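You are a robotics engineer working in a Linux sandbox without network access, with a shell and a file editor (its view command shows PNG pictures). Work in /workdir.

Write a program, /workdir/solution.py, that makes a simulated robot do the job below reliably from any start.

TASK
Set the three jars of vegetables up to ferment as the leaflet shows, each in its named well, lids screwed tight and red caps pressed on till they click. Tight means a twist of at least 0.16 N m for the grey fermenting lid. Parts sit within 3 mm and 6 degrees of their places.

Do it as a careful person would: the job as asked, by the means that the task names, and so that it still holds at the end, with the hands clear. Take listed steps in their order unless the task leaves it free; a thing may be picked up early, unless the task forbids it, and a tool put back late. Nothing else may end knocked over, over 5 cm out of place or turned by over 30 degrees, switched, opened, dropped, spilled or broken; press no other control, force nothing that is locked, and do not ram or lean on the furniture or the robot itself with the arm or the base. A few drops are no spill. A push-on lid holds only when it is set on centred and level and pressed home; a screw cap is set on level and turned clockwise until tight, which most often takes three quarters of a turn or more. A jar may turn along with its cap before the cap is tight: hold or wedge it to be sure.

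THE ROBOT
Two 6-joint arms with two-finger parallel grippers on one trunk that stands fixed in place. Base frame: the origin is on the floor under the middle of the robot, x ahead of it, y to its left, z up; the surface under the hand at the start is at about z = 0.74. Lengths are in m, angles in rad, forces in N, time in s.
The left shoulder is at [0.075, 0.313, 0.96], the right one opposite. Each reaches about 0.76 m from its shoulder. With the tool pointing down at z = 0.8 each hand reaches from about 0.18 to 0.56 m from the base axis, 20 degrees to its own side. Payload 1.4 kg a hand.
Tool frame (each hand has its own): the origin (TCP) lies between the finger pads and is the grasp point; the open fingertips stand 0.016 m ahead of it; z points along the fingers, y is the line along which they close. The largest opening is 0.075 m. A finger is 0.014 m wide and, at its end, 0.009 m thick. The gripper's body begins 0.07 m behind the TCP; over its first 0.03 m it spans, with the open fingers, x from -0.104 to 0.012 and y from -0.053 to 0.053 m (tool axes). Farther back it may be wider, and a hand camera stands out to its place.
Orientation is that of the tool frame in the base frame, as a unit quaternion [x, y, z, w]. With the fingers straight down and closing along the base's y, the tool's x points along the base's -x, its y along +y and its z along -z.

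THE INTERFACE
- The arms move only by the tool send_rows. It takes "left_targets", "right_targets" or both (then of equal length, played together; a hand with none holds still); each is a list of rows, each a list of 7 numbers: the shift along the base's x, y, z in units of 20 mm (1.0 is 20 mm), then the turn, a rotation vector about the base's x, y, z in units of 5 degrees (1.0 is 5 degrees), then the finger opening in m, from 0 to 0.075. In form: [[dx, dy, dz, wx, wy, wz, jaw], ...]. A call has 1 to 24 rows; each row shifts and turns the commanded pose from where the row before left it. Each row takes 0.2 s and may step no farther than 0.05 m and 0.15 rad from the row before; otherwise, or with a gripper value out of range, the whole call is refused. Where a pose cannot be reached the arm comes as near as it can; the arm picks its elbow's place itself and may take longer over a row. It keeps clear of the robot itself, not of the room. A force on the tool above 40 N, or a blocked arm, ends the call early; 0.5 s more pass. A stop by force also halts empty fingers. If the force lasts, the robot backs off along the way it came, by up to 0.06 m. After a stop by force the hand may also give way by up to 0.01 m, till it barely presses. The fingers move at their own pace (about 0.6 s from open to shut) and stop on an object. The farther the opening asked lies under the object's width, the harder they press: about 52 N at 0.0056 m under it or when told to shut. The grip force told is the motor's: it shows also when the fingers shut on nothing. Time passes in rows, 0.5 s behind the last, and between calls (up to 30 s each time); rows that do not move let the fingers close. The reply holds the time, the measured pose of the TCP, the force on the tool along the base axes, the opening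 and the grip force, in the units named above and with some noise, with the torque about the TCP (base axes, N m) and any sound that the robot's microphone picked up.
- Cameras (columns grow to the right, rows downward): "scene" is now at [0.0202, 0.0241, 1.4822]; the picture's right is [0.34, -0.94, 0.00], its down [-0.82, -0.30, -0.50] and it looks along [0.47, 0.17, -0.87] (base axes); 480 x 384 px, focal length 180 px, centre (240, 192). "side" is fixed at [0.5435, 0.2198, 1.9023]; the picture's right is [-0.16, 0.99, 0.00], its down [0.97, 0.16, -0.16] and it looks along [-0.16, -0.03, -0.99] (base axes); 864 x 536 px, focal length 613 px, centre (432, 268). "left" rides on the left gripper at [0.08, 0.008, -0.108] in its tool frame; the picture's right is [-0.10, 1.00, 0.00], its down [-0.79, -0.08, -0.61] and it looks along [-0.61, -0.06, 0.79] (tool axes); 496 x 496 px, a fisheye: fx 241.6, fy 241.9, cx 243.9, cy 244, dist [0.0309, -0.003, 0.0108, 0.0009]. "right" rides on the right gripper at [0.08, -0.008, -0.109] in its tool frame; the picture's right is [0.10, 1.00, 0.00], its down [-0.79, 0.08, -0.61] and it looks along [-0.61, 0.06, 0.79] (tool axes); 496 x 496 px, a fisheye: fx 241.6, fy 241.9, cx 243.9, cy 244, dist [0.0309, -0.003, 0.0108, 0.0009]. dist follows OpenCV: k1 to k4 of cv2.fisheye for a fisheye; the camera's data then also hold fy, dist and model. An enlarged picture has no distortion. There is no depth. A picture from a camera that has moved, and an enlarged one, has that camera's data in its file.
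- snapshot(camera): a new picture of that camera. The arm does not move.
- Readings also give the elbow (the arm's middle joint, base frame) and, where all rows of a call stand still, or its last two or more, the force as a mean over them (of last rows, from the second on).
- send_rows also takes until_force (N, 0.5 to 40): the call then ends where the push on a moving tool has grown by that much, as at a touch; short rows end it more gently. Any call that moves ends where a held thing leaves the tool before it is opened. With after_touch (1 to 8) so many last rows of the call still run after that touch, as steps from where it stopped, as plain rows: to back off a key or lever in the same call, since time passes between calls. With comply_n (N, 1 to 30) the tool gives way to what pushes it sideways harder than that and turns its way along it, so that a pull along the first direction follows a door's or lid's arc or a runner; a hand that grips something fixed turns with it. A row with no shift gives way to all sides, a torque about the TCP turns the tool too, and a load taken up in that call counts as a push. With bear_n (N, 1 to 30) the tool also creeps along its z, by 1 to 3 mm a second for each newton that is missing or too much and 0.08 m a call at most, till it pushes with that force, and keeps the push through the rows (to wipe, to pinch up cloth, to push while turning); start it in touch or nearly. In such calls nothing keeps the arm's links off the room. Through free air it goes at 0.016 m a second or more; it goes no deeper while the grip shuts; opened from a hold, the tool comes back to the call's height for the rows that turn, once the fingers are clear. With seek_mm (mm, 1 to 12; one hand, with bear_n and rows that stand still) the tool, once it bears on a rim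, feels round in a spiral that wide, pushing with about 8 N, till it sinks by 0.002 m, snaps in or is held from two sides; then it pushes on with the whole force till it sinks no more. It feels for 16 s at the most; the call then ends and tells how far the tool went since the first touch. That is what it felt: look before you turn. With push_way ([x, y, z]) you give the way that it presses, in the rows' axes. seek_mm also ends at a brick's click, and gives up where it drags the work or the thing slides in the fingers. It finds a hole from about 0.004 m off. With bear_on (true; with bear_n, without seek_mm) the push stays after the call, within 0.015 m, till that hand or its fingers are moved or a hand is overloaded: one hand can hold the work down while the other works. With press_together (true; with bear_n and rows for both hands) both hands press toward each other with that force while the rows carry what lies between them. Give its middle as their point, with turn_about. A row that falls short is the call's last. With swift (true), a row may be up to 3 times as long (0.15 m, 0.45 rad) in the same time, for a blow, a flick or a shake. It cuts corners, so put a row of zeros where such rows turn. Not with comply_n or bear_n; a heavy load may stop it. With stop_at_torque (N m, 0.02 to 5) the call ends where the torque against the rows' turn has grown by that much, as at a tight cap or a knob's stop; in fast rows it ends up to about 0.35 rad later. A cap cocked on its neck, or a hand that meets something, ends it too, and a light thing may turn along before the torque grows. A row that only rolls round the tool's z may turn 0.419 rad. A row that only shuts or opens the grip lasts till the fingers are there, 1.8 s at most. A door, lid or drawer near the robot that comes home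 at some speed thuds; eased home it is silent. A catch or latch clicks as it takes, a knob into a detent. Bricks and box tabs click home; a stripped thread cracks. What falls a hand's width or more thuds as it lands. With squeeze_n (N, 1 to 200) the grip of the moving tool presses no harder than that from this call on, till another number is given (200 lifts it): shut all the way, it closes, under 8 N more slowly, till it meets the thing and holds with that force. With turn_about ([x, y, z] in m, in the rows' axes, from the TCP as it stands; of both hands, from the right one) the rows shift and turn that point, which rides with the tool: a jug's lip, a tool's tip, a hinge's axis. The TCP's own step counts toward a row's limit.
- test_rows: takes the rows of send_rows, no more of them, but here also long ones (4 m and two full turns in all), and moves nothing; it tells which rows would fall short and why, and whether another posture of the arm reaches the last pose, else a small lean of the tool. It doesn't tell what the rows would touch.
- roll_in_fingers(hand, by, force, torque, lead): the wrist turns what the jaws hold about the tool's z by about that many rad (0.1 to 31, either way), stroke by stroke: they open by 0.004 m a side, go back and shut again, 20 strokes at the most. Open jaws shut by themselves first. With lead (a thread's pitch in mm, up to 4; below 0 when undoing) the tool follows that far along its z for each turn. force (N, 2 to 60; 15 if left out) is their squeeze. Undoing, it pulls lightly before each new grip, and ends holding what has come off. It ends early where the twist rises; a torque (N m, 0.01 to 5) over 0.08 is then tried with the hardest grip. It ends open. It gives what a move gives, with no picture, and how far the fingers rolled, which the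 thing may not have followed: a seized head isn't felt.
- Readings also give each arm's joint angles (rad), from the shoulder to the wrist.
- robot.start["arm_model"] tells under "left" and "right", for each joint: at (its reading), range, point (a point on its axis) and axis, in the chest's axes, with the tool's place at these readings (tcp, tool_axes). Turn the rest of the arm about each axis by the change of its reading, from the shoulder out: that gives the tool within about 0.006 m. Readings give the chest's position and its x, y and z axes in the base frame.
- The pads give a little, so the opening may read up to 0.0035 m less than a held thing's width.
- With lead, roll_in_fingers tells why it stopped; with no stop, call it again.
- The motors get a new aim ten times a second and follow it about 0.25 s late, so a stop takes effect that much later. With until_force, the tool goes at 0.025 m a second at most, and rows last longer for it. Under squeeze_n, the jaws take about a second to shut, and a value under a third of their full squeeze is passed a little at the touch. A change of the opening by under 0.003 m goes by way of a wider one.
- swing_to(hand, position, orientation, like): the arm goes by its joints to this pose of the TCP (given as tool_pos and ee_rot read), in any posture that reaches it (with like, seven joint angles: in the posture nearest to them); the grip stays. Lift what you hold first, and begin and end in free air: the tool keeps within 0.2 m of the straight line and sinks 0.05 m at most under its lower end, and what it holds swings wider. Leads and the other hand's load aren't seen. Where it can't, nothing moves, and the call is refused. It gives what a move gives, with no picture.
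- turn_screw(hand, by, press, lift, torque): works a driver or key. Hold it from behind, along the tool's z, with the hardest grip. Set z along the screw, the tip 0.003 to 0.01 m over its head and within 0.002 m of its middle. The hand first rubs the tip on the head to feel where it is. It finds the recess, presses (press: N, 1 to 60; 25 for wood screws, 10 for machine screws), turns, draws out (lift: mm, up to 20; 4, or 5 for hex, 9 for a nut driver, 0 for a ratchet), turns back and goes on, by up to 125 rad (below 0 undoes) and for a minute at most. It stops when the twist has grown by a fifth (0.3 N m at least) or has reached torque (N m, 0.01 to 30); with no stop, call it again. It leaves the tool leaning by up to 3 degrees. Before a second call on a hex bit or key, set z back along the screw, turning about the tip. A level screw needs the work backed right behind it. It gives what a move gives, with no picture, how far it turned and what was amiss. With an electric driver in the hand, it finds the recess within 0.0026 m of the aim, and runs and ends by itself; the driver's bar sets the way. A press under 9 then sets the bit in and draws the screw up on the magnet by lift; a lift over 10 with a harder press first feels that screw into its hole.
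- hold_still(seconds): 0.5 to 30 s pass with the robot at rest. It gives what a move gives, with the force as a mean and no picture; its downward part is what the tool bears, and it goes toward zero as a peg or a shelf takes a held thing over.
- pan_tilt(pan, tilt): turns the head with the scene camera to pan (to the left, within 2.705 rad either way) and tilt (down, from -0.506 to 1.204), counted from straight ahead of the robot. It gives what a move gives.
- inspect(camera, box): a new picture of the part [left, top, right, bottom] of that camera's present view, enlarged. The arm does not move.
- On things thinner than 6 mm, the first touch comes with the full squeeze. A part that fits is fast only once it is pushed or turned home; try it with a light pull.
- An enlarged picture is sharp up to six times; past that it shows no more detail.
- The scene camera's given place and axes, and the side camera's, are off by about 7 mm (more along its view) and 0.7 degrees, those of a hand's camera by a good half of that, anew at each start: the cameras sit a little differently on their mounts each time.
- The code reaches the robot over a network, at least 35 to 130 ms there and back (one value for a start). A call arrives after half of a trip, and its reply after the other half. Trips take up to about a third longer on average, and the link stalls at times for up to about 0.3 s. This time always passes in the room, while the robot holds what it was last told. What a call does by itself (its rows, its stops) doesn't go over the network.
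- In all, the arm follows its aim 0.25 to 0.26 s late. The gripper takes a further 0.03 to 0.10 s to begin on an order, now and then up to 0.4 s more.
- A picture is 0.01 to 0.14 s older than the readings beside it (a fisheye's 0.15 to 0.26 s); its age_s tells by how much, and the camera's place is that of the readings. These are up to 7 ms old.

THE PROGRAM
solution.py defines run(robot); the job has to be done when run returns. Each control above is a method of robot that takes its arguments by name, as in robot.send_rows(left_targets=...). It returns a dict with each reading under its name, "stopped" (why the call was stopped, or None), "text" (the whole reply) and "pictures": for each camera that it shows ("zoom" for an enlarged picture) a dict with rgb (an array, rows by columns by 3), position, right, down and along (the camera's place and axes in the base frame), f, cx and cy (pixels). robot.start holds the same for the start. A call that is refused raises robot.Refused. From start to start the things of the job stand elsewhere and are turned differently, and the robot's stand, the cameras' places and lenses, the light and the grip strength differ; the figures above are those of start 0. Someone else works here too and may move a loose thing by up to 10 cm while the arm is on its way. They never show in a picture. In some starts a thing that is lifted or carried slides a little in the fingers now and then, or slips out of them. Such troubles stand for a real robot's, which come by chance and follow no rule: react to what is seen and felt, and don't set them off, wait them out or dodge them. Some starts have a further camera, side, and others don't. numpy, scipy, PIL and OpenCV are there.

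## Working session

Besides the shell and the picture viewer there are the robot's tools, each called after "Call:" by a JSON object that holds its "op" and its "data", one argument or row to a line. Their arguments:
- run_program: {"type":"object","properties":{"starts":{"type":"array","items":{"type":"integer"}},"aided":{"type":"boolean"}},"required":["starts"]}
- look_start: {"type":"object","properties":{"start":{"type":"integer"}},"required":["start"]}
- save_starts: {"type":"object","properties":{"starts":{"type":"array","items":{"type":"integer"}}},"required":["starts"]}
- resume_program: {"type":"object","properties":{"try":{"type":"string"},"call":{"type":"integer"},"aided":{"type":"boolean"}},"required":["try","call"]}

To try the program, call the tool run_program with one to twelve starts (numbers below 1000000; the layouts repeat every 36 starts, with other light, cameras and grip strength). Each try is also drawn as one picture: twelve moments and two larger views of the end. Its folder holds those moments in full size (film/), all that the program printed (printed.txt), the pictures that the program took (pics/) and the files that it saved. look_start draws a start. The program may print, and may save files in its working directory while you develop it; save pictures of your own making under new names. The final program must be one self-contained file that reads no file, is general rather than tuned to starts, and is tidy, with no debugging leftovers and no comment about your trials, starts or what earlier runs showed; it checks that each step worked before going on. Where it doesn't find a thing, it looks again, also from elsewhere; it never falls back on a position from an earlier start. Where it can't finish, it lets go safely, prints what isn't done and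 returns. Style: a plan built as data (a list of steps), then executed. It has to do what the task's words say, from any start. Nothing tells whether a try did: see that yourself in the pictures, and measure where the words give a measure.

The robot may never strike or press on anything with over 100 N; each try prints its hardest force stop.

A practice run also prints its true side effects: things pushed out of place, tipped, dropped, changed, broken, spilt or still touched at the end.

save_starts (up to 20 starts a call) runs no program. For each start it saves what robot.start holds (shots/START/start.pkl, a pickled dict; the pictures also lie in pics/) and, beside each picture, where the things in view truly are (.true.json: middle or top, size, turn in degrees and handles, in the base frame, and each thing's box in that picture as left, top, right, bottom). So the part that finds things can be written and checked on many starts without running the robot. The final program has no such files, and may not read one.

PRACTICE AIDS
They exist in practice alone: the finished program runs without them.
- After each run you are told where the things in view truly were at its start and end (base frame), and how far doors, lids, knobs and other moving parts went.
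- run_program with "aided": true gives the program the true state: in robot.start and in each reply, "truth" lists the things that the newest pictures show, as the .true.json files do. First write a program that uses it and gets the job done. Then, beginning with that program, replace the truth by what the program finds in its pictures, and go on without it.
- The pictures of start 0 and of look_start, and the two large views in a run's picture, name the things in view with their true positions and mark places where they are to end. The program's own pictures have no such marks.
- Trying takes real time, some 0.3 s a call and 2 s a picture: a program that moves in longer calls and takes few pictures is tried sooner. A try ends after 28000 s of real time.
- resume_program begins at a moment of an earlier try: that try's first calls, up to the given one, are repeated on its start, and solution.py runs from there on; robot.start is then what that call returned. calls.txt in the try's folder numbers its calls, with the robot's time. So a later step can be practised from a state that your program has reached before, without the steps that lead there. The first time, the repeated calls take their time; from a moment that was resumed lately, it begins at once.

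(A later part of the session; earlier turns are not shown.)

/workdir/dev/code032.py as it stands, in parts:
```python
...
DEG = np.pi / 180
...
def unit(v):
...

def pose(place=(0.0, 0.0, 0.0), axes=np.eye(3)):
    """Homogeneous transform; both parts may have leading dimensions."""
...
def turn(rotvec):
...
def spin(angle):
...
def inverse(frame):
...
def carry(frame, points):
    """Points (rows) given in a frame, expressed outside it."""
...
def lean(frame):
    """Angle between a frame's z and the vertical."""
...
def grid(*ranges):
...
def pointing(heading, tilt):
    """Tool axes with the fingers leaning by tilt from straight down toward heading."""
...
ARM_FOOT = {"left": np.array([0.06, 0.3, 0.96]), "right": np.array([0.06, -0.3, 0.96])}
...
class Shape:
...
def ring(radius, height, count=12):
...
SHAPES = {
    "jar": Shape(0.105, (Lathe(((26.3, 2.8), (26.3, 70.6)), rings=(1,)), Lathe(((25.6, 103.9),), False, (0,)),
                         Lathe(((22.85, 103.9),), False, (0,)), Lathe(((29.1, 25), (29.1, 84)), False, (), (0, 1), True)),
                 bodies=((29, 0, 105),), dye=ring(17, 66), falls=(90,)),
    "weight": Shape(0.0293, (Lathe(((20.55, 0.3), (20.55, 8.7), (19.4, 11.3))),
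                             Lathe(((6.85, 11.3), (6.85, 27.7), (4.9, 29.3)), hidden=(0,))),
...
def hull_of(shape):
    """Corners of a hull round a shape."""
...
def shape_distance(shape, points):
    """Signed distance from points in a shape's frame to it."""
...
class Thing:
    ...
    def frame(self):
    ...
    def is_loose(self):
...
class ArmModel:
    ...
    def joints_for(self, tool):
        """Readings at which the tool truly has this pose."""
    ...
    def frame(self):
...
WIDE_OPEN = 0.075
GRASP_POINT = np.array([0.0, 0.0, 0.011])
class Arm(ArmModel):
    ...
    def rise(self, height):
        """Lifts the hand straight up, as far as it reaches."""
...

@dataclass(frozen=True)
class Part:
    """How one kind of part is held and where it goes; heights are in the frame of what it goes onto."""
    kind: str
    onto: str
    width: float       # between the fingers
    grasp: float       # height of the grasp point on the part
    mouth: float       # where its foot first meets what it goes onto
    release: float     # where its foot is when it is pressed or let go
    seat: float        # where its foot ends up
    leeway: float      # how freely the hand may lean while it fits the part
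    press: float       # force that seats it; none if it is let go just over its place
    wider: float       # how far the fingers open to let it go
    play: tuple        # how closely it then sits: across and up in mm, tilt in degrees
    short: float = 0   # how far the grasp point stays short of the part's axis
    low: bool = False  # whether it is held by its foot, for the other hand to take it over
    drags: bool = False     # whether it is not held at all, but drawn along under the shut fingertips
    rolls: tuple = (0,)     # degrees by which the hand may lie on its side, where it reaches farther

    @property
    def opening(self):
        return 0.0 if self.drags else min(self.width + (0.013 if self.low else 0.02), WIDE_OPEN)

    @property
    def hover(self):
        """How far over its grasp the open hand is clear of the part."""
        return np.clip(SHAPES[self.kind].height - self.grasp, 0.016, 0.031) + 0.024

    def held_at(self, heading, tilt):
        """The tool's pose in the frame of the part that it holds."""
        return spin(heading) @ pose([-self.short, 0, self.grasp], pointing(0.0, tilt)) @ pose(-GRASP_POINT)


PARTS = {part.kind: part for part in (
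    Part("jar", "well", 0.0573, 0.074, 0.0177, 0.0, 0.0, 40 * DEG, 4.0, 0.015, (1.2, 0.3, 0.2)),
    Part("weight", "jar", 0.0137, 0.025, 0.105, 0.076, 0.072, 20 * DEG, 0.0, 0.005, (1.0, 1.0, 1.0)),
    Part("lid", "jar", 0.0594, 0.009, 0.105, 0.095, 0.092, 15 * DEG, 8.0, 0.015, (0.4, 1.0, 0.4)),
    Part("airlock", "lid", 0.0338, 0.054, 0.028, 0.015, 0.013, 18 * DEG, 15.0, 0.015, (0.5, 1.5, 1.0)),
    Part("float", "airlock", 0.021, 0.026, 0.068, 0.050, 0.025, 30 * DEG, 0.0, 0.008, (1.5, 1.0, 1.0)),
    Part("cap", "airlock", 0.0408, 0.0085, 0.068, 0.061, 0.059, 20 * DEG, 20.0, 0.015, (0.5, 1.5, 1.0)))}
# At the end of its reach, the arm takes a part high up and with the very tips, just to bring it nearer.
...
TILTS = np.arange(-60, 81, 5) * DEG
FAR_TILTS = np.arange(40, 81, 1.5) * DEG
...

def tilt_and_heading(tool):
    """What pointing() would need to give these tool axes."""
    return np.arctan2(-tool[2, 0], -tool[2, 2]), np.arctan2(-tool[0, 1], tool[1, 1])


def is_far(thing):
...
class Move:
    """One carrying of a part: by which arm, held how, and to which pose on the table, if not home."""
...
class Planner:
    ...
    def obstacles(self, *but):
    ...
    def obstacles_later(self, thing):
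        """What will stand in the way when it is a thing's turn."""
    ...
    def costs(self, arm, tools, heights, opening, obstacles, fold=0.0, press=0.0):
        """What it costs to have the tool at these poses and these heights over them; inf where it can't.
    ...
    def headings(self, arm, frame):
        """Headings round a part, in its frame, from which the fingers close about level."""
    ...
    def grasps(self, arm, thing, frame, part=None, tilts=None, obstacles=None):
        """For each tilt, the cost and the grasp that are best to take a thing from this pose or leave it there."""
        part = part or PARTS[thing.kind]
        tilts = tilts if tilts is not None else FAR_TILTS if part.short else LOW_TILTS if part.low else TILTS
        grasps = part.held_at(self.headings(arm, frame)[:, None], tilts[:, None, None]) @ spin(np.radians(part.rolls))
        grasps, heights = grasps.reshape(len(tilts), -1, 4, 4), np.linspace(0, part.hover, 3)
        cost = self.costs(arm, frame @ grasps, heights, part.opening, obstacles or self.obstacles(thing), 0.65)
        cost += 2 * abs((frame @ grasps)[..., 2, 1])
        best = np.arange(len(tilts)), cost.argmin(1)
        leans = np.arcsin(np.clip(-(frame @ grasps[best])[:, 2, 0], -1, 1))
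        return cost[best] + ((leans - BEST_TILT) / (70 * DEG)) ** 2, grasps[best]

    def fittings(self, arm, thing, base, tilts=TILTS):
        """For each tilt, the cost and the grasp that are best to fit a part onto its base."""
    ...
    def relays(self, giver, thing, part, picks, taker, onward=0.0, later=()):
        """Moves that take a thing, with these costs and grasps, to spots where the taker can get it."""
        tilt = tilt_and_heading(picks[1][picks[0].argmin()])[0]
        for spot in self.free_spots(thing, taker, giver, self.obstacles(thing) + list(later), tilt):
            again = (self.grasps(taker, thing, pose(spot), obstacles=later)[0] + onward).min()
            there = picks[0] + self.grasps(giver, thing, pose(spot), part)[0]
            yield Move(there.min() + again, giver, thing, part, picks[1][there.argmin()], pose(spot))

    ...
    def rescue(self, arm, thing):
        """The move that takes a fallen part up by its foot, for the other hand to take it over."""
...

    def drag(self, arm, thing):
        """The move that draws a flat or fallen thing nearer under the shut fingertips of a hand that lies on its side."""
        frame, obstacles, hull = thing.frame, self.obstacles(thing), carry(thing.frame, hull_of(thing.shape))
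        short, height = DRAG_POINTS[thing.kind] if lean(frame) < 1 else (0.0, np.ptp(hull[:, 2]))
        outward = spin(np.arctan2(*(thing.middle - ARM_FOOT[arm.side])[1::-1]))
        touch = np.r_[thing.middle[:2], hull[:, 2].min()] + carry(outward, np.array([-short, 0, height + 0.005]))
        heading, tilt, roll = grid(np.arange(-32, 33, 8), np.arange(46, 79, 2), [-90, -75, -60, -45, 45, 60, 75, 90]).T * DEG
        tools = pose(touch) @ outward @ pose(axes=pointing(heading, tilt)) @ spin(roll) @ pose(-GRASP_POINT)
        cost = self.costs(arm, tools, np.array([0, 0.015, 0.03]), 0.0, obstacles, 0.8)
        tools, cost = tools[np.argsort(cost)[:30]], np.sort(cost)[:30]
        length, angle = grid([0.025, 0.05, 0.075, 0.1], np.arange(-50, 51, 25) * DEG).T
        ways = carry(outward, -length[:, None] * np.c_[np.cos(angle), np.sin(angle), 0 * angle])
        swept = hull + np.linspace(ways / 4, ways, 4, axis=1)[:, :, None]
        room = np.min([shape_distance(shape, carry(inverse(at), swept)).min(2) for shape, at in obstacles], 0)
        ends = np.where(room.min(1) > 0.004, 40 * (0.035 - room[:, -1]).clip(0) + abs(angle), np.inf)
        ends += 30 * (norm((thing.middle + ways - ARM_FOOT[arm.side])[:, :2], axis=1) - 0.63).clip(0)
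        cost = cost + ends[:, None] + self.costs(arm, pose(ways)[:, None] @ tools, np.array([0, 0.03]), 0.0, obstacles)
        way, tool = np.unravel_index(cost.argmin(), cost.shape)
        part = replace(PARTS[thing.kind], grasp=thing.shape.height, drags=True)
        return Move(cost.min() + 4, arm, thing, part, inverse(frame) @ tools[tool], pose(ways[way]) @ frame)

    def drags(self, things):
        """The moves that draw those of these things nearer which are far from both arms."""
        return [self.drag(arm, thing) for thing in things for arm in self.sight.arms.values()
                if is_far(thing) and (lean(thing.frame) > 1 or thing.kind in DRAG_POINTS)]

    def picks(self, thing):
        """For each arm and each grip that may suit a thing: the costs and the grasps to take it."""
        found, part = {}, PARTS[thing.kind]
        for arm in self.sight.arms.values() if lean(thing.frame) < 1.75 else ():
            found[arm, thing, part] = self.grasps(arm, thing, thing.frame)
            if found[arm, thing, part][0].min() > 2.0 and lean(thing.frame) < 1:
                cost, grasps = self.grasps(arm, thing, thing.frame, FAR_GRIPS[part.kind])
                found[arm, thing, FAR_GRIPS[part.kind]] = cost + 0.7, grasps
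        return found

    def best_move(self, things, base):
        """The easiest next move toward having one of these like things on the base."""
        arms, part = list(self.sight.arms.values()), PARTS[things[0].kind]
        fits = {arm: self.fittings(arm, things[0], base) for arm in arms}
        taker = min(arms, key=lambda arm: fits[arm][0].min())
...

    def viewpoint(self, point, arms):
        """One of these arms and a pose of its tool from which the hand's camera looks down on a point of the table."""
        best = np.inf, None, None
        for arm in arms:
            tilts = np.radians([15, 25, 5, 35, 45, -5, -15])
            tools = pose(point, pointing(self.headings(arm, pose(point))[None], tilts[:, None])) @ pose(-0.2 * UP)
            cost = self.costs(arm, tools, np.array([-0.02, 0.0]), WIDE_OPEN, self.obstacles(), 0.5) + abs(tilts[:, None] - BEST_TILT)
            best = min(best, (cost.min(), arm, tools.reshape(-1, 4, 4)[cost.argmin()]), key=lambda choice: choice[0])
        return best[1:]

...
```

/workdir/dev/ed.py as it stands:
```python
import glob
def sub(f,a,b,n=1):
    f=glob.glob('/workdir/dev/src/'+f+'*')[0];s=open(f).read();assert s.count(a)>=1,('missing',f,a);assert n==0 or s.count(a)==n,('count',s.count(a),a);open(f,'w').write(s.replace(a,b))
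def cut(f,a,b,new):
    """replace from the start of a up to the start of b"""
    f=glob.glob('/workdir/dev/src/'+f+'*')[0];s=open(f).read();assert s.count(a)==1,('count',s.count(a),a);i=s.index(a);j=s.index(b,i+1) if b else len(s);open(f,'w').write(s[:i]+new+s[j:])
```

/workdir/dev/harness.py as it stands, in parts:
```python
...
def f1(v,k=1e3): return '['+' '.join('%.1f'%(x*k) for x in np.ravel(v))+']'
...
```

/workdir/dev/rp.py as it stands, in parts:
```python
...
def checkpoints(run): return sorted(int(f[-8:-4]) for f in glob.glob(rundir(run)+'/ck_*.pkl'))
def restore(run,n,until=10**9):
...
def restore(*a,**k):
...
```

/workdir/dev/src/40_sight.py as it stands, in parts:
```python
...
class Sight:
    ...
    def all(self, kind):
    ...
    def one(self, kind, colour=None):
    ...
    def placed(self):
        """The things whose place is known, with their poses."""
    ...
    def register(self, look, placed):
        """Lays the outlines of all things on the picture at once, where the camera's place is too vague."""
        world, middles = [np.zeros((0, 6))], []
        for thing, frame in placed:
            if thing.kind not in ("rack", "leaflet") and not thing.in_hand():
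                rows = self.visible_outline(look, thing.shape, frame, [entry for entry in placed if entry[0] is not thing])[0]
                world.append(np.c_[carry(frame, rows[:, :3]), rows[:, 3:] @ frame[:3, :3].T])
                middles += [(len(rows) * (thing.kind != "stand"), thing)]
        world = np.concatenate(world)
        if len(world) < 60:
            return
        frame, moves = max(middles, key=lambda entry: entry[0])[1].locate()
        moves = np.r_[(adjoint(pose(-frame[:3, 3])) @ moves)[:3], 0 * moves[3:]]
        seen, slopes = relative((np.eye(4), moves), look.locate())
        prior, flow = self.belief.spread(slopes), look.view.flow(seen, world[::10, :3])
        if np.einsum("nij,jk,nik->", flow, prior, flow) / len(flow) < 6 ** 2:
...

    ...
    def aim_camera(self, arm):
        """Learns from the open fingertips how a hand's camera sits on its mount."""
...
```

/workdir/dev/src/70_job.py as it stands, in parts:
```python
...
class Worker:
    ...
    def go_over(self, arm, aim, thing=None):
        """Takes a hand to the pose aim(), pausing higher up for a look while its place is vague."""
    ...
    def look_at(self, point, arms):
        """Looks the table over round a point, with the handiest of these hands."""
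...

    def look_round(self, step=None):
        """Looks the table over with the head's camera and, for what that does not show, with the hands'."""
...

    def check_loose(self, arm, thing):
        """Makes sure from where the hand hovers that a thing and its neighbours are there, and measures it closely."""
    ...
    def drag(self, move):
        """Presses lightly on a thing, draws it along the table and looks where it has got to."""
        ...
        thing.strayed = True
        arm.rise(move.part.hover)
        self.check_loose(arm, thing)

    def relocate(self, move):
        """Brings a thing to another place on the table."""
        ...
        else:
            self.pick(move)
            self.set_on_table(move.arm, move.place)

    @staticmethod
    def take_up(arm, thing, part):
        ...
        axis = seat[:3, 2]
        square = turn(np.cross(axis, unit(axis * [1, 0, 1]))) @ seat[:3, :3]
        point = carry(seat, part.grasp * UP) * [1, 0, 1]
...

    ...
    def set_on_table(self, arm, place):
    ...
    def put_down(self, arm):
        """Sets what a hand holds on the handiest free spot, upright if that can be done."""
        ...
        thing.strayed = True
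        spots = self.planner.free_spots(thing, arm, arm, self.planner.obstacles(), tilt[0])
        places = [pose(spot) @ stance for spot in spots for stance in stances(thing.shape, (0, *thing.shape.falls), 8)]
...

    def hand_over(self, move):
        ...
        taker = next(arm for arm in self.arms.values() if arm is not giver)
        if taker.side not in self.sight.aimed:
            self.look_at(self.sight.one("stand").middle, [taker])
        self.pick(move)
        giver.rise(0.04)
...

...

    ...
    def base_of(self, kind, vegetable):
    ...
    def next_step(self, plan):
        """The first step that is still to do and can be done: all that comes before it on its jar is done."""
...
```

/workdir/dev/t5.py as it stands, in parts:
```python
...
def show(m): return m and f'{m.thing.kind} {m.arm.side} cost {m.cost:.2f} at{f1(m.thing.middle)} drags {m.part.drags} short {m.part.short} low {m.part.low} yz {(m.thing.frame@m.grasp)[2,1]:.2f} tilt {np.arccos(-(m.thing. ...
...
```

```bash
cd /workdir/dev; sed -n 300,411p src/40_sight.py; sed -n 441,540p src/40_sight.py
```

```text
        for score, look, frame in sorted(finds, key=lambda find: -find[0]):
            rivals = sum(norm((fit[2] - frame) @ [0, 0, shape.height / 2, 1]) < 0.03 for fit in fits)
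            if (len(fits) < 8 * len(wanted) and rivals < 5 and self.is_vacant(shape, frame, placed)
                    and not self.is_mirage(shape, frame)):
                fit = self.fit_resting(look, wanted[0], frame, placed)
                showing = self.visible_outline(look, shape, frame, placed)[1]
                merit = fit.share * min(showing + 0.35, 1.0) * min(0.6 + 1.2 * score, 1.0) * (0.92 if lean(frame) > 1 else 1.0)
                fits.append((merit, look, frame @ nudge(fit.twist)))
        waiting = list(wanted)
        for merit, look, frame in sorted(fits, key=lambda fit: -fit[0]):
            if waiting and merit > (0.45 if shape.dye else 0.55) and self.is_vacant(shape, frame, self.placed()):
                self.lay(waiting[-1], frame, 25)
                self.adopt(look, waiting.pop())

    @staticmethod
    def table_spread(shape, frame, across, twirl):
        """Spread of something that rests on the table; upright round things have no turn to speak of."""
        return spreads(across, 0.3, 0.2, twirl if shape.prism or lean(frame) > 1 else 0.0)

    def fit_resting(self, look, thing, frame, others):
        """Fits a thing's outline, taking it to rest on the table close to this pose."""
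        about = adjoint(pose(axes=frame[:3, :3].T)) * self.table_spread(thing.shape, frame, 4, 3)
        return self.fit(look, thing, frame, about @ about.T, others)

    def lay(self, thing, frame, across):
        """Takes a thing to rest on the table, to within so many mm."""
        thing.put(None, frame, self.table_spread(thing.shape, frame, across, 5), self.table_spread(thing.shape, frame, 10, 6))

    def adopt(self, look, thing):
        """Ties a thing that was just found to the picture that it was found in."""
        seen, slopes = relative(thing.locate(), look.locate())
        play = slopes[:, thing.part] * thing.play / 8
        others = [entry for entry in self.placed() if entry[0] is not thing]
        fit = self.fit(look, thing, thing.frame, play @ play.T + 1e-8 * np.eye(6), others)
        self.absorb(look, seen, slopes, fit, doubt_in(thing, fit) * (3 if thing.kind == "stand" else 1))

    @staticmethod
    def is_vacant(shape, frame, placed):
        """Whether a shape at this pose would leave the known things their room."""
        core = [(0, 0, shape.height / 2 / MM)] + [point for radius, bottom, top in shape.bodies
                                                  for point in ring(0.7 * radius, (bottom + top) / 2, 6)]
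        core = carry(frame, np.array(core) * MM)
        return all(shape_distance(other.shape, carry(inverse(at), core)).min() > 0 for other, at in placed)

    def is_mirage(self, shape, frame):
        """Whether a close look has already shown that no such thing rests so."""
        return any(other is shape and norm((frame - at) @ [0, 0, shape.height / 2, 1]) < 0.02 and frame[:3, 2] @ at[:3, 2] > 0.7
                   for other, at in self.mirages)

    def missing(self, kind):
        """Groups of like things of a kind whose place is not known."""
        lost = [thing for thing in self.all(kind) if not thing.known]
        return [[thing for thing in lost if thing.colour == colour] for colour in dict.fromkeys(t.colour for t in lost)]

    def unexplained(self, look):
        """A picture with only those lines left that lie on the table and belong to no known thing."""
        free = look.view.silhouette(look.local(np.c_[self.table, np.full(4, TABLE_Z)]))
        for thing, frame in self.placed():
            if thing.kind != "well":
                free &= ~look.view.silhouette(look.local(carry(frame, hull_of(thing.shape))))
        return Look(look.view.only(free), look.locate, look.table_tone)

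    @staticmethod
    def promising(looks, thing, places, stance):
        """The places over which a picture shows the thing's colour or, for a clear one, edges unaccounted for."""
        shape = thing.shape
        height = carry(stance, np.mean(shape.dye, 0) * MM if shape.dye else 0.65 * shape.height * UP)[2]
        points, keep = places + height * UP, np.zeros(len(places), bool)
        for look in looks:
            local = look.local(points)
            if shape.dye:
                aside = shape.bodies[0][0] * 0.7 * MM * np.array(ring(1, 0, 3))
                likely = look.likeness(thing.colour, points[:, None] + aside).mean(1) > 0.15
            else:
                blur = 7 * MM * look.view.focal[0] / np.median(local[:, 2].clip(0.1))
                likely = sample(cv2.GaussianBlur(norm(look.view.lines, axis=2), (0, 0), blur), look.view.project(local)) > 0.17
            keep |= likely & look.view.shows(local)
        return places[keep]

    def search(self, looks, kinds, near=None, fallen=False):
        """Finds what is missing of these kinds in these pictures; if asked, near a point, and also what has fallen over."""
        for wanted in [group for kind in kinds for group in self.missing(kind)]:
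            thing, shape = wanted[0], wanted[0].shape
            rests = looks if shape.dye else [self.unexplained(look) for look in looks]
            places = self.table_points(0.008 if shape.prism else 0.0035)
            if near is not None:
                places = places[norm(places[:, :2] - near[:2], axis=1) < 0.2]
            if shape.prism:
                foot = hull_of(shape)[hull_of(shape)[:, 2] == 0]
                trials = [(places[self.inside_table(places[:, None] + carry(stance, foot)).min(1) > -0.03], stance)
                          for stance in spin(span(0.7 if thing.kind == "leaflet" else np.pi / 2, 0.05))]
            else:
                trials, places = [], self.onto_furniture(places)
                for angle in (0, *shape.falls * fallen):
                    ways = stances(shape, [angle])
                    likely = self.promising(rests, thing, places[::2 if len(ways) > 1 else 1], ways[0])
                    trials += [(likely, stance) for stance in ways]
            self.discover(looks, rests, wanted, trials)

    def name_wells(self, looks):
        """Gives each well of the stand the vegetable whose colour its floor has."""
        stand = self.one("stand")
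        seats = pose([[0, step * WELL_PITCH, WELL_FLOOR] for step in (-1, 0, 1)])
        floors = carry(stand.frame @ seats, np.array(ring(8, 0)) * MM)
        likeness = np.max([[(look.likeness(name, floors) * look.view.shows(look.local(floors))).mean(1)
                            for name in VEGETABLES] for look in looks], 0)
        order = max(itertools.permutations(range(3)), key=lambda order: likeness[range(3), order].sum())
        if np.sort(likeness[range(3), order])[1] < 0.15:
            raise Trouble("the wells' colours are not to be seen")
        for name, index in zip(VEGETABLES, order):
            self.one("well", name).put(stand, seats[index], spreads(0.15, 0.1, 0.1), np.zeros(6))

        self.search([whole], self.FURNITURE)
        if not stand.known:
            raise Trouble("the stand is not to be seen")
        if (stand.frame.T @ before)[0, 0] < 0:
            stand.rest = stand.rest @ spin(np.pi)
        if not self.one("well").known:
            self.gauge_head(zoom(carry(stand.frame, hull_of(stand.shape))))
        looks = [zoom(corners) for corners in self.cells(2, 3)]
        if not self.one("well").known:
            self.name_wells(looks)
        verdicts = [self.observe(look, self.things) for look in looks]
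        for thing in self.things:
            said = [verdict.get(thing) for verdict in verdicts]
            if (thing.parent is None or thing.kind == "cap") and not thing.shape.prism and False in said and True not in said:
                self.lose(thing)
        self.search(looks, self.PARTS)
        self.search(looks, [kind for kind in self.PARTS if SHAPES[kind].dye and any(thing.strayed for thing in self.all(kind))],
                    fallen=True)

    # ---- the hands' cameras

    def hand_look(self, side, box=None):
        """A picture of a hand's camera in which the gripper itself is left out."""
        arm = self.arms[side]
        if side not in self.aimed:
            self.aim_camera(arm)
        look = self.take(side, box)
        tool = relative(arm.locate(), look.locate())[0]
        for corners in (on_finger(FINGER_HULL, arm.opening, 1), on_finger(FINGER_HULL, arm.opening, -1), np.array(PALM_HULL) * MM):
            look.view.open[look.view.silhouette(carry(tool, corners))] = 0
        return look

    def aim_camera(self, arm):
        """Learns from the open fingertips how a hand's camera sits on its mount."""
        rows = finger_outline(arm.opening)
        look = self.take(arm.side, self.box_round(arm.side, carry(inverse(arm.camera_in_tool), rows[:, :3]), 200))
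        seen, slopes = relative(arm.locate(), look.locate())
        prior = self.belief.spread(slopes)
        twist = search_outline(look.view, seen, rows, prior)
        fit = Fit(*fit_outline(look.view, seen, lambda at: rows, twist, prior, (4.0, 3.0, 2.0, 1.3, 1.0)))
        if fit.share > 0.7:
            self.absorb(look, seen, slopes, fit)
            self.aimed.add(arm.side)

    def glance(self, side):
        """Measures all that a hand's whole picture shows; gives the picture and the verdicts."""
        look = self.hand_look(side)
        eye = look.locate()[0][:3, 3]
        near = [thing for thing, frame in self.placed()
                if thing.kind not in ("rack", "leaflet") and norm(frame[:3, 3] - eye) < 0.5]
        plainness = {"stand": 0, "well": 2, "jar": 2, "airlock": 3}
        return look, self.observe(look, sorted(near, key=lambda thing: (plainness.get(thing.kind, 1), norm(thing.middle - eye))))

    def comb(self, side, middle):
        """Looks for all that is missing in a hand's enlarged pictures of the table round a point."""
        whole = self.glance(side)[0]
        camera = self.arms[side].locate_camera()[0]
        for corners in sorted(self.cells(4, 10, 0.2), key=lambda corners: norm(corners.mean(0) - middle))[:4]:
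            if any(self.missing(kind) for kind in self.PARTS):
                look = self.hand_look(side, self.box_round(side, carry(inverse(camera), corners), 120))
                self.search([look], self.PARTS, corners.mean(0), fallen=True)
        self.search([whole], ["jar"], middle, fallen=True)

    def close_look(self, side, things, margin=0.01):
        """An enlarged picture of these things from a hand's camera."""
        camera = self.arms[side].locate_camera()[0]
        points = np.concatenate([carry(thing.frame, outline(thing.shape, (inverse(thing.frame) @ camera)[:3, 3], 0.004)[:, :3])
                                 for thing in things])
        points = (points[:, None] + margin * np.r_[np.eye(3), -np.eye(3)]).reshape(-1, 3)
        return self.hand_look(side, self.box_round(side, carry(inverse(camera), points), 120))

    def peer(self, side, things, context=()):
        """Measures these things in an enlarged picture of a hand's camera."""
        return self.observe(self.close_look(side, things), [*context, *things])

    def rests_otherwise(self, side, thing):
        """Whether a close picture shows that a part stands or lies in another way; if so, that is taken in."""
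        shape, others = thing.shape, [entry for entry in self.placed() if entry[0] is not thing]
        look = self.close_look(side, [thing], 0.01 + 0.3 * shape.height * (lean(thing.frame) > 1))
        places = self.onto_furniture(thing.middle * [1, 1, 0] + grid(span(0.03, 0.003), span(0.03, 0.003), [TABLE_Z]))
        frames, plainest = [], shape.lathes[0].profile
        for angle in (0, *shape.falls):
            finds = [find for stance in stances(shape, [angle]) for find in self.scan(look, thing, places, stance)[:2]]
            frames += [frame for _, frame in sorted(finds, key=lambda find: -find[0])[:4]]
        frames += [frame @ pose(height * UP, turn(np.pi * frame[2, :3])) for frame in [thing.frame, *frames]
                   if abs(frame[2, 2]) < 0.1 for height in {shape.height, (plainest[0][1] + plainest[-1][1]) * MM}]
        frames = [thing.frame] + [frame for frame in frames if self.is_vacant(shape, frame, others)]
        fits = [self.fit_resting(look, thing, frame, others) for frame in frames]
        distances = norm(look.local(np.array(frames)[:, :3, 3]), axis=1)
        evidence = distances / distances[0] * [len(fit.points) * (fit.share - 0.25) for fit in fits]
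        fit, frame = fits[evidence.argmax()], frames[evidence.argmax()]
        if fit.share < 0.6 or evidence.max() < max(thing.conviction * evidence[0], 25) or frame[:3, 2] @ frames[0][:3, 2] > 0.9:
            return False
        self.lay(thing, frame @ nudge(fit.twist), 5)
        self.adopt(look, thing)
        thing.conviction *= 1.12
        return True
```

```bash
cd /workdir/dev; rm -rf src_032; cp -r src src_032; sed -n 1,60p src/00_geometry.py; grep -n "\.short\|\.low\b\|\.drags\|rolls\|FAR_TILTS\|LOW_TILTS\|TILTS" src/*.py harness.py topple*.py | cut -c1-170
```

```text
"""Sets three jars of vegetables up to ferment: jars, weights, lids, airlocks, floats, caps.

Things are found by fitting their outlines to the pictures. One Kalman filter holds their poses
together with the errors of the arms and of the cameras' mounts, so that each look serves both.
The job itself is the list of steps from make_plan(), which run() carries out.
"""
import copy
import itertools
from dataclasses import dataclass, replace

import cv2
import numpy as np
from numpy.linalg import norm
from scipy.spatial.transform import Rotation

MM = 1e-3
DEG = np.pi / 180
TABLE_Z, TABLE_SIZE = 0.74, np.array([0.55, 1.17])
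UP = np.array([0.0, 0.0, 1.0])


class Trouble(Exception):
    """A step did not go as it should; the text says what was seen or felt."""


class Moved(Trouble):
    """Something is not where it was, but its new place is known."""


class Hindered(Trouble):
    """The arm could not do as it should, and had better try another way."""


# ---------------------------------------------------------------------------- geometry

def unit(v):
    return v / (norm(v, axis=-1, keepdims=True) + 1e-12)


def pose(place=(0.0, 0.0, 0.0), axes=np.eye(3)):
    """Homogeneous transform; both parts may have leading dimensions."""
    place, axes = np.asarray(place, float), np.asarray(axes, float)
    out = np.zeros(np.broadcast_shapes(place.shape[:-1], axes.shape[:-2]) + (4, 4))
    out[..., :3, :3], out[..., :3, 3], out[..., 3, 3] = axes, place, 1.0
    return out


def turn(rotvec):
    rotvec = np.asarray(rotvec, float)
    return Rotation.from_rotvec(rotvec.reshape(-1, 3)).as_matrix().reshape(rotvec.shape + (3,))


def rotvec_of(axes):
    return Rotation.from_matrix(axes).as_rotvec()


def nudge(twist):
    """Transform for a small shift and turn."""
    return pose(twist[..., :3], turn(twist[..., 3:]))

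src/60_planner.py:44:    rolls: tuple = (0,)     # degrees by which the hand may lie on its side, where it reaches farther
src/60_planner.py:48:        return 0.0 if self.drags else min(self.width + (0.013 if self.low else 0.02), WIDE_OPEN)
src/60_planner.py:57:        return spin(heading) @ pose([-self.short, 0, self.grasp], pointing(0.0, tilt)) @ pose(-GRASP_POINT)
src/60_planner.py:70:    ("airlock", {"grasp": 0.062}), ("float", {"rolls": (0, 20, -20, 32, -32, 44, -44)}), ("cap", {}))}
src/60_planner.py:82:TILTS = np.arange(-60, 81, 5) * DEG
src/60_planner.py:83:FAR_TILTS = np.arange(40, 81, 1.5) * DEG
src/60_planner.py:84:LOW_TILTS = np.r_[-175:-69:7, 70:176:7] * DEG
src/60_planner.py:188:        tilts = tilts if tilts is not None else FAR_TILTS if part.short else LOW_TILTS if part.low else TILTS
src/60_planner.py:189:        grasps = part.held_at(self.headings(arm, frame)[:, None], tilts[:, None, None]) @ spin(np.radians(part.rolls))
src/60_planner.py:197:    def fittings(self, arm, thing, base, tilts=TILTS):
src/60_planner.py:345:            moves += self.drags(things)
src/60_planner.py:360:            moves += self.drags([thing])
src/70_job.py:207:        if part.drags and arm.side not in self.sight.aimed:
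src/70_job.py:247:        if move.part.drags:
src/70_job.py:249:        elif move.part.low:
src/70_job.py:350:                if not (move and move.part.drags):
src/70_job.py:467:            if move.place is None and not move.part.low:
harness.py:108:    z=m.grasp[:3,2];log(f'PICK {m.thing.kind} {m.arm.side} at{f1(m.thing.middle)} cost {m.cost:.2f} tilt {np.arccos(-z[2])/DEG:.0f} short {m.part.short} pl
```

```bash
cd /workdir/dev; python - <<'E'
from ed import *
cut('60','@dataclass(frozen=True)\nclass Part','def tilt_and_heading','''@dataclass(frozen=True)
class Part:
    """How one kind of part is held and where it goes; heights are in the frame of what it goes onto."""
    kind: str
    onto: str
    width: float          # between the fingers
    grasp: float          # height of the grasp point on the part
    mouth: float          # where its foot first meets what it goes onto
    release: float        # where its foot is when it is pressed or let go
    seat: float           # where its foot ends up
    leeway: float         # how freely the hand may lean while it fits the part
    press: float          # force that seats it; none if it is let go just over its place
    wider: float          # how far the fingers open to let it go
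    play: tuple           # how closely it then sits: across and up in mm, tilt in degrees
    slack: float = 0.02   # how much wider than the part the fingers come in
    short: float = 0.0    # how far the grasp point stays short of the part's axis
    low: bool = False     # whether it is held by its foot, for the other hand to take it over
    drags: bool = False   # whether it is not held at all, but drawn along under the shut fingertips
    askew: tuple = (0,)   # degrees by which the pads may meet it aslant, turning it as they shut
    tilts: tuple = tuple(range(-60, 81, 5))    # degrees between the fingers and its axis

    @property
    def opening(self):
        return 0.0 if self.drags else min(self.width + self.slack, WIDE_OPEN)

    @property
    def hover(self):
        """How far over its grasp the open hand is clear of the part."""
        return np.clip(SHAPES[self.kind].height - self.grasp, 0.016, 0.031) + 0.024

    def held_at(self, heading, tilt, askew=0.0):
        """The tool's pose in the frame of the part that it holds."""
        axes = turn(np.multiply.outer(askew, [1, 0, 0])) @ pointing(0.0, tilt)
        return spin(heading) @ pose([-self.short, 0, self.grasp], axes) @ pose(-GRASP_POINT)


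PARTS = {part.kind: part for part in (
    Part("jar", "well", 0.0573, 0.074, 0.0177, 0.0, 0.0, 40 * DEG, 4.0, 0.015, (1.2, 0.3, 0.2)),
    Part("weight", "jar", 0.0137, 0.025, 0.105, 0.076, 0.072, 20 * DEG, 0.0, 0.005, (1.0, 1.0, 1.0)),
    Part("lid", "jar", 0.0594, 0.009, 0.105, 0.095, 0.092, 15 * DEG, 8.0, 0.015, (0.4, 1.0, 0.4)),
    Part("airlock", "lid", 0.0338, 0.054, 0.028, 0.015, 0.013, 18 * DEG, 15.0, 0.015, (0.5, 1.5, 1.0)),
    Part("float", "airlock", 0.021, 0.026, 0.068, 0.050, 0.025, 30 * DEG, 0.0, 0.008, (1.5, 1.0, 1.0)),
    Part("cap", "airlock", 0.0408, 0.0085, 0.068, 0.061, 0.059, 20 * DEG, 20.0, 0.015, (0.5, 1.5, 1.0)))}
# At the end of its reach, the arm takes a part high up and with the very tips, just to bring it nearer.
FAR_GRIPS = [replace(PARTS[kind], short=0.005, tilts=tuple(np.arange(40, 81, 1.5)), **grip) for kind, grip in (
    ("jar", {"grasp": 0.078}), ("weight", {}), ("lid", {"width": 0.022, "grasp": 0.024}),
    ("airlock", {"grasp": 0.062, "askew": (0, 9, -9, 18, -18, 27, -27)}), ("float", {}), ("cap", {}))]
# If the part lies, the arm takes it by the nearer end.
END_GRIPS = [replace(PARTS[kind], width=width, grasp=grasp, tilts=tuple(tilts), slack=0.05, askew=(0, 15, -15, 30, -30))
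             for kind, width, grasp, tilts in (
                 ("airlock", 0.008, 0.009, range(110, 161, 3)), ("airlock", 0.0338, 0.058, range(-70, -19, 3)),
                 ("float", 0.021, 0.012, range(110, 161, 3)), ("float", 0.021, 0.018, range(-70, -19, 3)))]
# Beyond that, it presses on a low part this far short of its axis and this high, and draws it along.
DRAG_POINTS = {"weight": (0.013, 0.0113), "lid": (0.021, 0.0153), "float": (0.0, 0.03), "cap": (0.011, 0.012)}
DRAG_PRESS = 3.0
LOW_GRIPS = {kind: replace(PARTS[kind], low=True, slack=0.013, tilts=(*range(-175, -69, 7), *range(70, 176, 7)), **grip)
             for kind, grip in (("jar", {"grasp": 0.03}), ("weight", {"width": 0.041, "grasp": 0.005}), ("lid", {"grasp": 0.007}),
                                ("airlock", {"grasp": 0.028}), ("float", {"grasp": 0.007}), ("cap", {"grasp": 0.0035}))}
HAND = Shape(0.0, bodies=((45, -30, 17), (112, -215, -30)))
STANDOFF = 0.09        # from where a hand reaches for what the other one holds
THREAD_PITCH, TURN_STEP = 0.003, 0.09
TIGHT_TWIST = 0.3      # as read, with the wrist's own friction in it
WEDGING_PRESS = 30.0   # keeps a jar from turning with its lid
BEST_TILT = 14 * DEG


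''')
cut('60','        tilts = tilts if tilts is not None else FAR_TILTS','        best = np.arange(len(tilts)), cost.argmin(1)\n        leans','''        tilts, askew = (np.radians(part.tilts), np.radians(part.askew)) if tilts is None else (tilts, np.zeros(1))
        heading, askew = grid(self.headings(arm, frame), askew).T
        grasps, heights = part.held_at(heading, tilts[:, None], askew), np.linspace(0, part.hover, 3)
        cost = self.costs(arm, frame @ grasps, heights, part.opening, obstacles or self.obstacles(thing), 0.65)
        cost += 2 * abs((frame @ grasps)[..., 2, 1]) + 4 * askew ** 2
''')
sub('60','''    def fittings(self, arm, thing, base, tilts=TILTS):
        """For each tilt, the cost and the grasp that are best to fit a part onto its base."""
        part = PARTS[thing.kind]
''','''    def fittings(self, arm, thing, base, tilts=None):
        """For each tilt, the cost and the grasp that are best to fit a part onto its base."""
        part = PARTS[thing.kind]
        tilts = np.radians(part.tilts) if tilts is None else tilts
''')
sub('60','''        tilt = tilt_and_heading(picks[1][picks[0].argmin()])[0]
        for spot''','''        easiest = picks[1][picks[0].argmin()]
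        if part in END_GRIPS:
            yield Move(picks[0].min() + 4, giver, thing, part, easiest)
            return
        tilt = tilt_and_heading(easiest)[0]
        for spot''')
cut('60','    def drag(self, arm, thing)','    def viewpoint','''    def drag(self, arm, thing):
        """The move that draws a low part nearer under the shut fingertips of a hand that lies on its side."""
        frame, obstacles, (short, height) = thing.frame, self.obstacles(thing), DRAG_POINTS[thing.kind]
        outward = spin(np.arctan2(*(thing.middle - ARM_FOOT[arm.side])[1::-1]))
        touch = pose(frame[:3, 3]) @ outward @ pose([-short, 0, height + 0.005])
        heading, tilt, roll = grid(np.arange(-32, 33, 8), np.arange(46, 79, 2), [-90, -75, -60, -45, 45, 60, 75, 90]).T * DEG
        tools = touch @ pose(axes=pointing(heading, tilt)) @ spin(roll) @ pose(-GRASP_POINT)
        cost = self.costs(arm, tools, np.array([-0.004, 0.02, 0.04]), 0.0, obstacles, 0.8)
        tools, cost = tools[np.argsort(cost)[:60]], np.sort(cost)[:60]
        length, angle = grid([0.03, 0.05, 0.07], np.arange(-50, 51, 25) * DEG).T
        ways = carry(outward, -length[:, None] * np.c_[np.cos(angle), np.sin(angle), 0 * angle])
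        stages = np.linspace(ways / 5, ways, 5, axis=1)
        swept = carry(frame, hull_of(thing.shape)) + stages[:, :, None]
        room = np.min([shape_distance(shape, carry(inverse(at), swept)).min(2) for shape, at in obstacles], 0)
        ends = np.where(room.min(1) > 0.004, 40 * (0.035 - room[:, -1]).clip(0) + abs(angle), np.inf)
        ends += 30 * (norm((thing.middle + ways - ARM_FOOT[arm.side])[:, :2], axis=1) - 0.63).clip(0)
        on_the_way = self.costs(arm, pose(stages)[:, :, None] @ tools, np.array([-0.004, 0.04]), 0.0, obstacles)
        cost = cost + ends[:, None] + on_the_way.max(1)
        way, tool = np.unravel_index(cost.argmin(), cost.shape)
        part = replace(PARTS[thing.kind], grasp=thing.shape.height, drags=True)
        return Move(cost.min() + 4, arm, thing, part, inverse(frame) @ tools[tool], pose(ways[way]) @ frame)

    def drags(self, things):
        """The moves that draw those of these things nearer which are far from both arms."""
        return [self.drag(arm, thing) for thing in things for arm in self.sight.arms.values()
                if is_far(thing) and lean(thing.frame) < 1 and thing.kind in DRAG_POINTS]

    def picks(self, thing, obstacles=None):
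        """For each arm and each grip that may suit a thing: the costs and the grasps to take it."""
        found, part = {}, PARTS[thing.kind]
        for arm in self.sight.arms.values() if lean(thing.frame) < 1.75 else ():
            found[arm, thing, part] = self.grasps(arm, thing, thing.frame, part, None, obstacles)
            for grip in FAR_GRIPS if lean(thing.frame) < 1 else END_GRIPS:
                if grip.kind == thing.kind and found[arm, thing, part][0].min() > 2.0:
                    cost, grasps = self.grasps(arm, thing, thing.frame, grip, None, obstacles)
                    found[arm, thing, grip] = cost + 0.7, grasps
        return found

    def clearings(self, thing):
        """The moves that take away a loose part which keeps the hands from a thing."""
        loose = [other for other in self.sight.things if other.is_loose()]
        for (arm, _, grip), (cost, grasps) in self.picks(thing, self.obstacles(*loose)).items():
            tool = thing.frame @ grasps[[cost.argmin()]]
            for other in loose if np.isfinite(cost.min()) else ():
                if other is not thing and np.isinf(self.costs(arm, tool, np.zeros(1), grip.opening, [(other.shape, other.frame)])):
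                    for way, pick in self.picks(other).items():
                        yield from self.relays(*way, pick, self.sight.arms["left"], cost.min() + 4)

    def best_move(self, things, base):
        """The easiest next move toward having one of these like things on the base."""
        arms, part = list(self.sight.arms.values()), PARTS[things[0].kind]
        fits = {arm: self.fittings(arm, things[0], base) for arm in arms}
        taker = min(arms, key=lambda arm: fits[arm][0].min())
        if things[0].parent is base:
            cost, grasps = fits[taker]
            return Move(cost.min(), taker, things[0], part, grasps[cost.argmin()])
        picks = {way: pick for thing in things for way, pick in self.picks(thing).items()}
        moves = [self.rescue(arm, thing) for thing in things for arm in arms if lean(thing.frame) > 1]
        for (arm, thing, grip), (cost, grasps) in picks.items():
            if grip is part:
                both = cost + fits[arm][0]
                moves.append(Move(both.min(), arm, thing, part, grasps[both.argmin()]))
        onward = fits[taker][0] + 1.0 + 0.6 * (part.kind == "airlock")
        for way, pick in sorted(picks.items(), key=lambda entry: entry[1][0].min()):
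            if pick[0].min() + onward.min() < min(move.cost for move in moves):
                moves += self.relays(*way, pick, taker, onward)
        if min(move.cost for move in moves) > 5:
            moves += self.drags(things)
        if min(move.cost for move in moves) == np.inf:
            moves += [move for thing in things for move in self.clearings(thing)]
        return min(moves, key=lambda move: move.cost)

    def way_out(self, thing):
        """A move that takes a thing from where it is far off or the growing stacks would hem it in, if it needs one."""
        arms, later = list(self.sight.arms.values()), self.obstacles_later(thing)
        places = pose(0.009 * np.array(ring(1, 0, 4))) @ thing.frame
        hemmed, place = max(((min(self.grasps(arm, thing, place, obstacles=later)[0].min() for arm in arms), place)
                             for place in places), key=lambda entry: entry[0])
        now = min(self.grasps(arm, thing, place)[0].min() for arm in arms)
        if hemmed < 1.6 or now + 0.8 >= hemmed and not is_far(thing):
            return None
        moves = [move for way, pick in self.picks(thing).items() if pick[0].min() < hemmed - 0.8
                 for move in self.relays(*way, pick, self.sight.arms["left"], later=later)]
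        if min((move.cost for move in moves), default=np.inf) > 5:
            moves += self.drags([thing])
        return min((move for move in moves if move.cost < hemmed), key=lambda move: move.cost, default=None)

''')
# worker
sub('70','''        if part.drags and arm.side not in self.sight.aimed:
            self.look_at(thing.middle * [0.6, 1, 1], [arm])
        arm.jaw = opening if arm.side in self.sight.aimed else WIDE_OPEN
        self.go_over(arm, lambda: grasp(part.hover), thing)
        if arm.side not in self.sight.aimed:
            self.sight.aim_camera(arm)
        if arm.jaw != opening:
            arm.grip(opening)
''','''        self.take_bearings(arm)
        arm.jaw = opening
        self.go_over(arm, lambda: grasp(part.hover), thing)
''')
sub('70','''        if taker.side not in self.sight.aimed:
            self.look_at(self.sight.one("stand").middle, [taker])
''','''        self.take_bearings(taker)
''')
sub('70','''    def look_round(self, step=None):''','''    def take_bearings(self, arm):
        """Has a hand that is new to the work look down on a crowded spot, to learn how the arm truly stands."""
        if arm.side not in self.sight.aimed:
            spots = np.array([thing.middle for thing, _ in self.sight.placed() if thing.kind not in ("rack", "leaflet")])
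            crowds = (norm(spots[:, None] - spots, axis=2) < 0.15).sum(1)
            away = norm((spots - ARM_FOOT[arm.side])[:, :2], axis=1)
            self.look_at(spots[(crowds - 60 * (away - 0.5).clip(0)).argmax()], [arm])

    def look_round(self, step=None):''')
sub('70','''        arm.rise(move.part.hover)
        self.check_loose(arm, thing)
''','''        arm.rise(move.part.hover)
        with contextlib.suppress(Moved):
            self.check_loose(arm, thing)
''')
sub('00','import copy\n','import contextlib\nimport copy\n')
sub('70','''        else:
            self.pick(move)
            self.set_on_table(move.arm, move.place)
''','''        elif move.place is None:
            self.pick(move)
            self.put_down(move.arm)
        else:
            self.pick(move)
            self.set_on_table(move.arm, move.place)
''')
sub('70','square = turn(np.cross(axis, unit(axis * [1, 0, 1]))) @ seat[:3, :3]','square = turn(unit(np.cross(axis, axis * [1, 0, 1])) * np.arcsin(abs(axis[1]))) @ seat[:3, :3]')
sub('70','self.planner.obstacles(), tilt[0])','self.planner.obstacles(), np.fmod(tilt[0], np.pi / 2))')
sub('70','if move.place is None and not move.part.low:','if move.place is None and move.part is PARTS[step.kind]:')
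sub('40','''        if len(world) < 60:
            return
''','''        if len(world) < 60 or sum(count > 10 for count in counts) < 2:
            return
''') if 0 else None
E
grep -n "middles" src/40_sight.py
cat > t7.py <<'E'
from t5 import *
for a in sys.argv[1:]:
    run,n,kind=a.split(':');W,plan=restore(run,int(n));t0=time.time();step=W.next_step(plan)
    things=[t for t in W.sight.all(kind) if t.is_loose()]
    for t in things: print(f1(t.middle),f1(t.frame[:3,2],1),[(k[0].side[0],k[2].grasp,k[2].short,float(round(v[0].min(),2))) for k,v in W.planner.picks(t).items()])
    m=W.planner.best_move(things,W.base_of(kind,step.vegetable));print(a,show(m),'askew %.0f'%(np.arcsin(m.grasp[2,1])/DEG),'%.0f s'%(time.time()-t0))
E
python t7.py 032_start9:496:airlock 032_start22:583:airlock 031_start22:$(python -c "
from rp import *
print(checkpoints('031_start22')[-12])"):airlock; python t5.py 032_start9:1 032_start19:1 032_start22:1 032_start12:1 032_start25:1 032_start15:1
```

```text
233:        world, middles = [np.zeros((0, 6))], []
238:                middles += [(len(rows) * (thing.kind != "stand"), thing)]
242:        frame, moves = max(middles, key=lambda entry: entry[0])[1].locate()
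[802.8 -187.0 774.1] [0.0 -0.0 1.0] [('l', 0.054, 0.0, inf), ('l', 0.062, 0.005, inf), ('r', 0.054, 0.0, inf), ('r', 0.062, 0.005, 3.88)]
032_start9:496:airlock airlock right cost 6.83 at[802.8 -187.0 774.1] drags False short 0.005 low False yz -0.45 tilt 72 to [405.0 350.0 740.0] j [0.1 1.4 0.7 -0.2 0.4 -0.6] askew -27 1 s
[716.6 -192.3 757.2] [0.5 -0.8 -0.0] [('l', 0.054, 0.0, inf), ('l', 0.009, 0.0, inf), ('l', 0.058, 0.0, inf), ('r', 0.054, 0.0, inf), ('r', 0.009, 0.0, 3.33), ('r', 0.058, 0.0, inf)]
032_start22:583:airlock airlock right cost 7.33 at[716.6 -192.3 757.2] drags False short 0.0 low False yz 0.21 tilt 49 to False j [0.3 1.3 0.7 0.3 -0.4 0.6] askew -30 0 s
[766.4 -156.1 757.1] [0.8 -0.6 -0.0] [('l', 0.054, 0.0, inf), ('l', 0.009, 0.0, inf), ('l', 0.058, 0.0, inf), ('r', 0.054, 0.0, inf), ('r', 0.009, 0.0, inf), ('r', 0.058, 0.0, inf)]
031_start22:471:airlock airlock left cost inf at[766.4 -156.1 757.1] drags False short 0.0 low True yz 0.00 tilt 85 to False j [-0.6 2.0 0.0 -0.5 0.0 3.1] askew 0 0 s
032_start9:1 jar jar left cost 2.29 at[759.2 384.2 792.5] drags False short 0.005 low False yz -0.00 tilt 60 to [465.0 470.0 740.0] j [0.1 1.2 0.9 0.0 0.3 -0.2]
032_start9:1 cap cap right cost 1.76 at[741.6 -189.7 745.9] drags False short 0.005 low False yz 0.00 tilt 52 to [405.0 -100.0 740.0] j [0.2 1.3 0.8 0.1 0.0 0.0]
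032_start9:1 float float left cost 0.21 at[585.6 92.1 755.0] drags False short 0.0 low False yz -0.00 tilt 30 to [465.0 440.0 740.0] j [-0.4 1.0 1.2 0.4 0.1 -0.1]
032_start9:1 airlock airlock right cost 5.90 at[806.0 -186.9 774.0] drags False short 0.005 low False yz 0.45 tilt 71 to [405.0 140.0 740.0] j [0.1 1.4 0.7 -0.2 -0.1 0.5]
6 s
032_start19:1 cap cap right cost 5.57 at[728.6 -29.4 746.0] drags True short 0.0 low False yz -0.60 tilt 58 to [663.7 -55.6 740.0] j [0.4 1.4 0.8 -0.1 0.2 -0.9]
4 s
032_start22:1 float None
032_start22:1 airlock None
3 s
032_start12:1 jar None
032_start12:1 lid None
3 s
4 s
032_start15:1 jar jar left cost 1.77 at[760.0 559.3 792.5] drags False short 0.0 low False yz -0.00 tilt 75 to [355.0 680.0 740.0] j [0.4 1.4 0.8 -0.3 -0.2 0.0]
032_start15:1 airlock None
4 s
```

```bash
cd /workdir/dev; grep "STEP\|PICK\|DRAG" ../runs/032_start12/log.txt | cut -c1-130 | head -32; cat > t8.py <<'E'
from t5 import *
W,plan=restore('031_start22',471);P=W.planner;t=[t for t in W.sight.all('airlock') if t.is_loose()][0];arm=W.arms['right']
for ask in (30,38,45):
  for g in (.009,.007,.005):
    part=replace(END_GRIPS[0],grasp=g,askew=(0,15,-15,ask,-ask))
    c,gr=P.grasps(arm,t,t.frame,part);c2,_=P.grasps(arm,t,t.frame,part,obstacles=[(SHAPES['cap'],pose([0,3,0]))]);T=t.frame@gr[c.argmin()];print(ask,g,'%.2f %.2f'%(c.min(),c2.min()),f1(arm.joints_for(T),1),f1(T[:3,2],1))
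for o in W.sight.things:
    if o.known and norm(o.middle-t.middle)<.3: print(o.kind,f1(o.middle))
E
python t8.py
```

```text
STEP look round  try 0 call 0 cpu 0 wall 0
STEP make room  try 0 call 14 cpu 6 wall 23
DRAG lid left at[787.3 366.6 753.9] cost 9.28 way [-24.9 -2.3 0.0]
DRAGGED to [758.8 367.9 753.9]
PICK lid left at[758.8 367.9 753.9] cost 4.42 tilt 60 short 0.005 place ('[355.0 610.0 740.0]', '[0.0 0.0 1.0]')
STEP make room  try 1 call 40 cpu 17 wall 67
DRAG lid left at[776.1 363.0 753.9] cost 7.34 way [-24.9 -2.2 0.0]
STEP make room  try 2 call 58 cpu 26 wall 104
PICK lid left at[763.2 363.1 754.4] cost 4.33 tilt 58 short 0.005 place ('[355.0 610.0 740.0]', '[0.0 0.0 1.0]')
STEP jar for the kraut  try 0 call 81 cpu 36 wall 147
PICK jar left at[679.8 556.8 792.6] cost 1.28 tilt 50 short 0 place False
STEP jar for the beet  try 0 call 109 cpu 39 wall 187
PICK jar left at[505.1 434.9 792.5] cost 0.02 tilt 15 short 0 place False
STEP jar for the carrot  try 0 call 133 cpu 43 wall 220
PICK jar left at[586.0 387.0 792.4] cost 0.05 tilt 20 short 0 place False
STEP weight for the kraut  try 0 call 158 cpu 47 wall 255
PICK weight left at[431.0 442.0 754.7] cost 0.16 tilt 15 short 0 place False
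STEP weight for the beet  try 0 call 179 cpu 53 wall 286
PICK weight left at[412.3 376.8 755.0] cost 0.16 tilt 15 short 0 place False
STEP weight for the carrot  try 0 call 199 cpu 58 wall 319
PICK weight left at[483.9 618.5 754.7] cost 0.16 tilt 15 short 0 place False
STEP lid for the kraut  try 0 call 221 cpu 63 wall 350
PICK lid left at[365.2 617.5 754.0] cost 0.02 tilt 15 short 0 place False
STEP lid for the beet  try 0 call 272 cpu 72 wall 432
PICK lid left at[410.5 537.0 753.7] cost 0.03 tilt 15 short 0 place False
STEP lid for the carrot  try 0 call 323 cpu 77 wall 509
PICK lid right at[672.2 -198.2 753.9] cost 1.35 tilt 35 short 0 place ('[355.0 -35.0 740.0]', '[0.0 0.0 1.0]')
PICK lid left at[357.3 -34.2 754.0] cost 0.03 tilt 15 short 0 place False
STEP make room  try 0 call 398 cpu 87 wall 626
STEP airlock for the kraut  try 0 call 398 cpu 89 wall 628
PICK airlock left at[370.8 -133.3 773.9] cost 0.16 tilt 20 short 0 place False
STEP airlock for the beet  try 0 call 422 cpu 92 wall 660
30 0.009 inf 3.74 [0.3 2.2 0.0 -2.1 -0.3 2.3] [0.3 -0.2 0.9]
30 0.007 inf 3.54 [0.3 2.2 0.0 -2.1 -0.3 2.3] [0.3 -0.2 0.9]
30 0.005 inf 3.35 [0.3 2.2 0.0 -2.2 -0.3 2.3] [0.3 -0.2 0.9]
38 0.009 inf inf [0.3 2.2 0.0 -2.1 -0.3 2.3] [0.3 -0.2 0.9]
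38 0.007 inf 4.19 [0.3 2.2 0.0 -2.1 -0.3 2.3] [0.3 -0.2 0.9]
38 0.005 inf 3.93 [0.3 2.2 0.0 -2.2 -0.3 2.3] [0.3 -0.2 0.9]
45 0.009 inf 5.51 [0.3 2.2 0.0 -2.1 -0.3 2.3] [0.3 -0.2 0.9]
45 0.007 inf 5.24 [0.3 2.2 0.0 -2.1 -0.3 2.3] [0.3 -0.2 0.9]
45 0.005 inf 4.74 [0.3 2.2 0.0 -2.2 -0.3 2.3] [0.3 -0.2 0.9]
rack [583.1 -202.3 748.5]
float [583.3 34.2 755.0]
float [725.8 -218.5 754.9]
float [514.8 -303.8 755.1]
airlock [766.4 -156.1 757.1]
```

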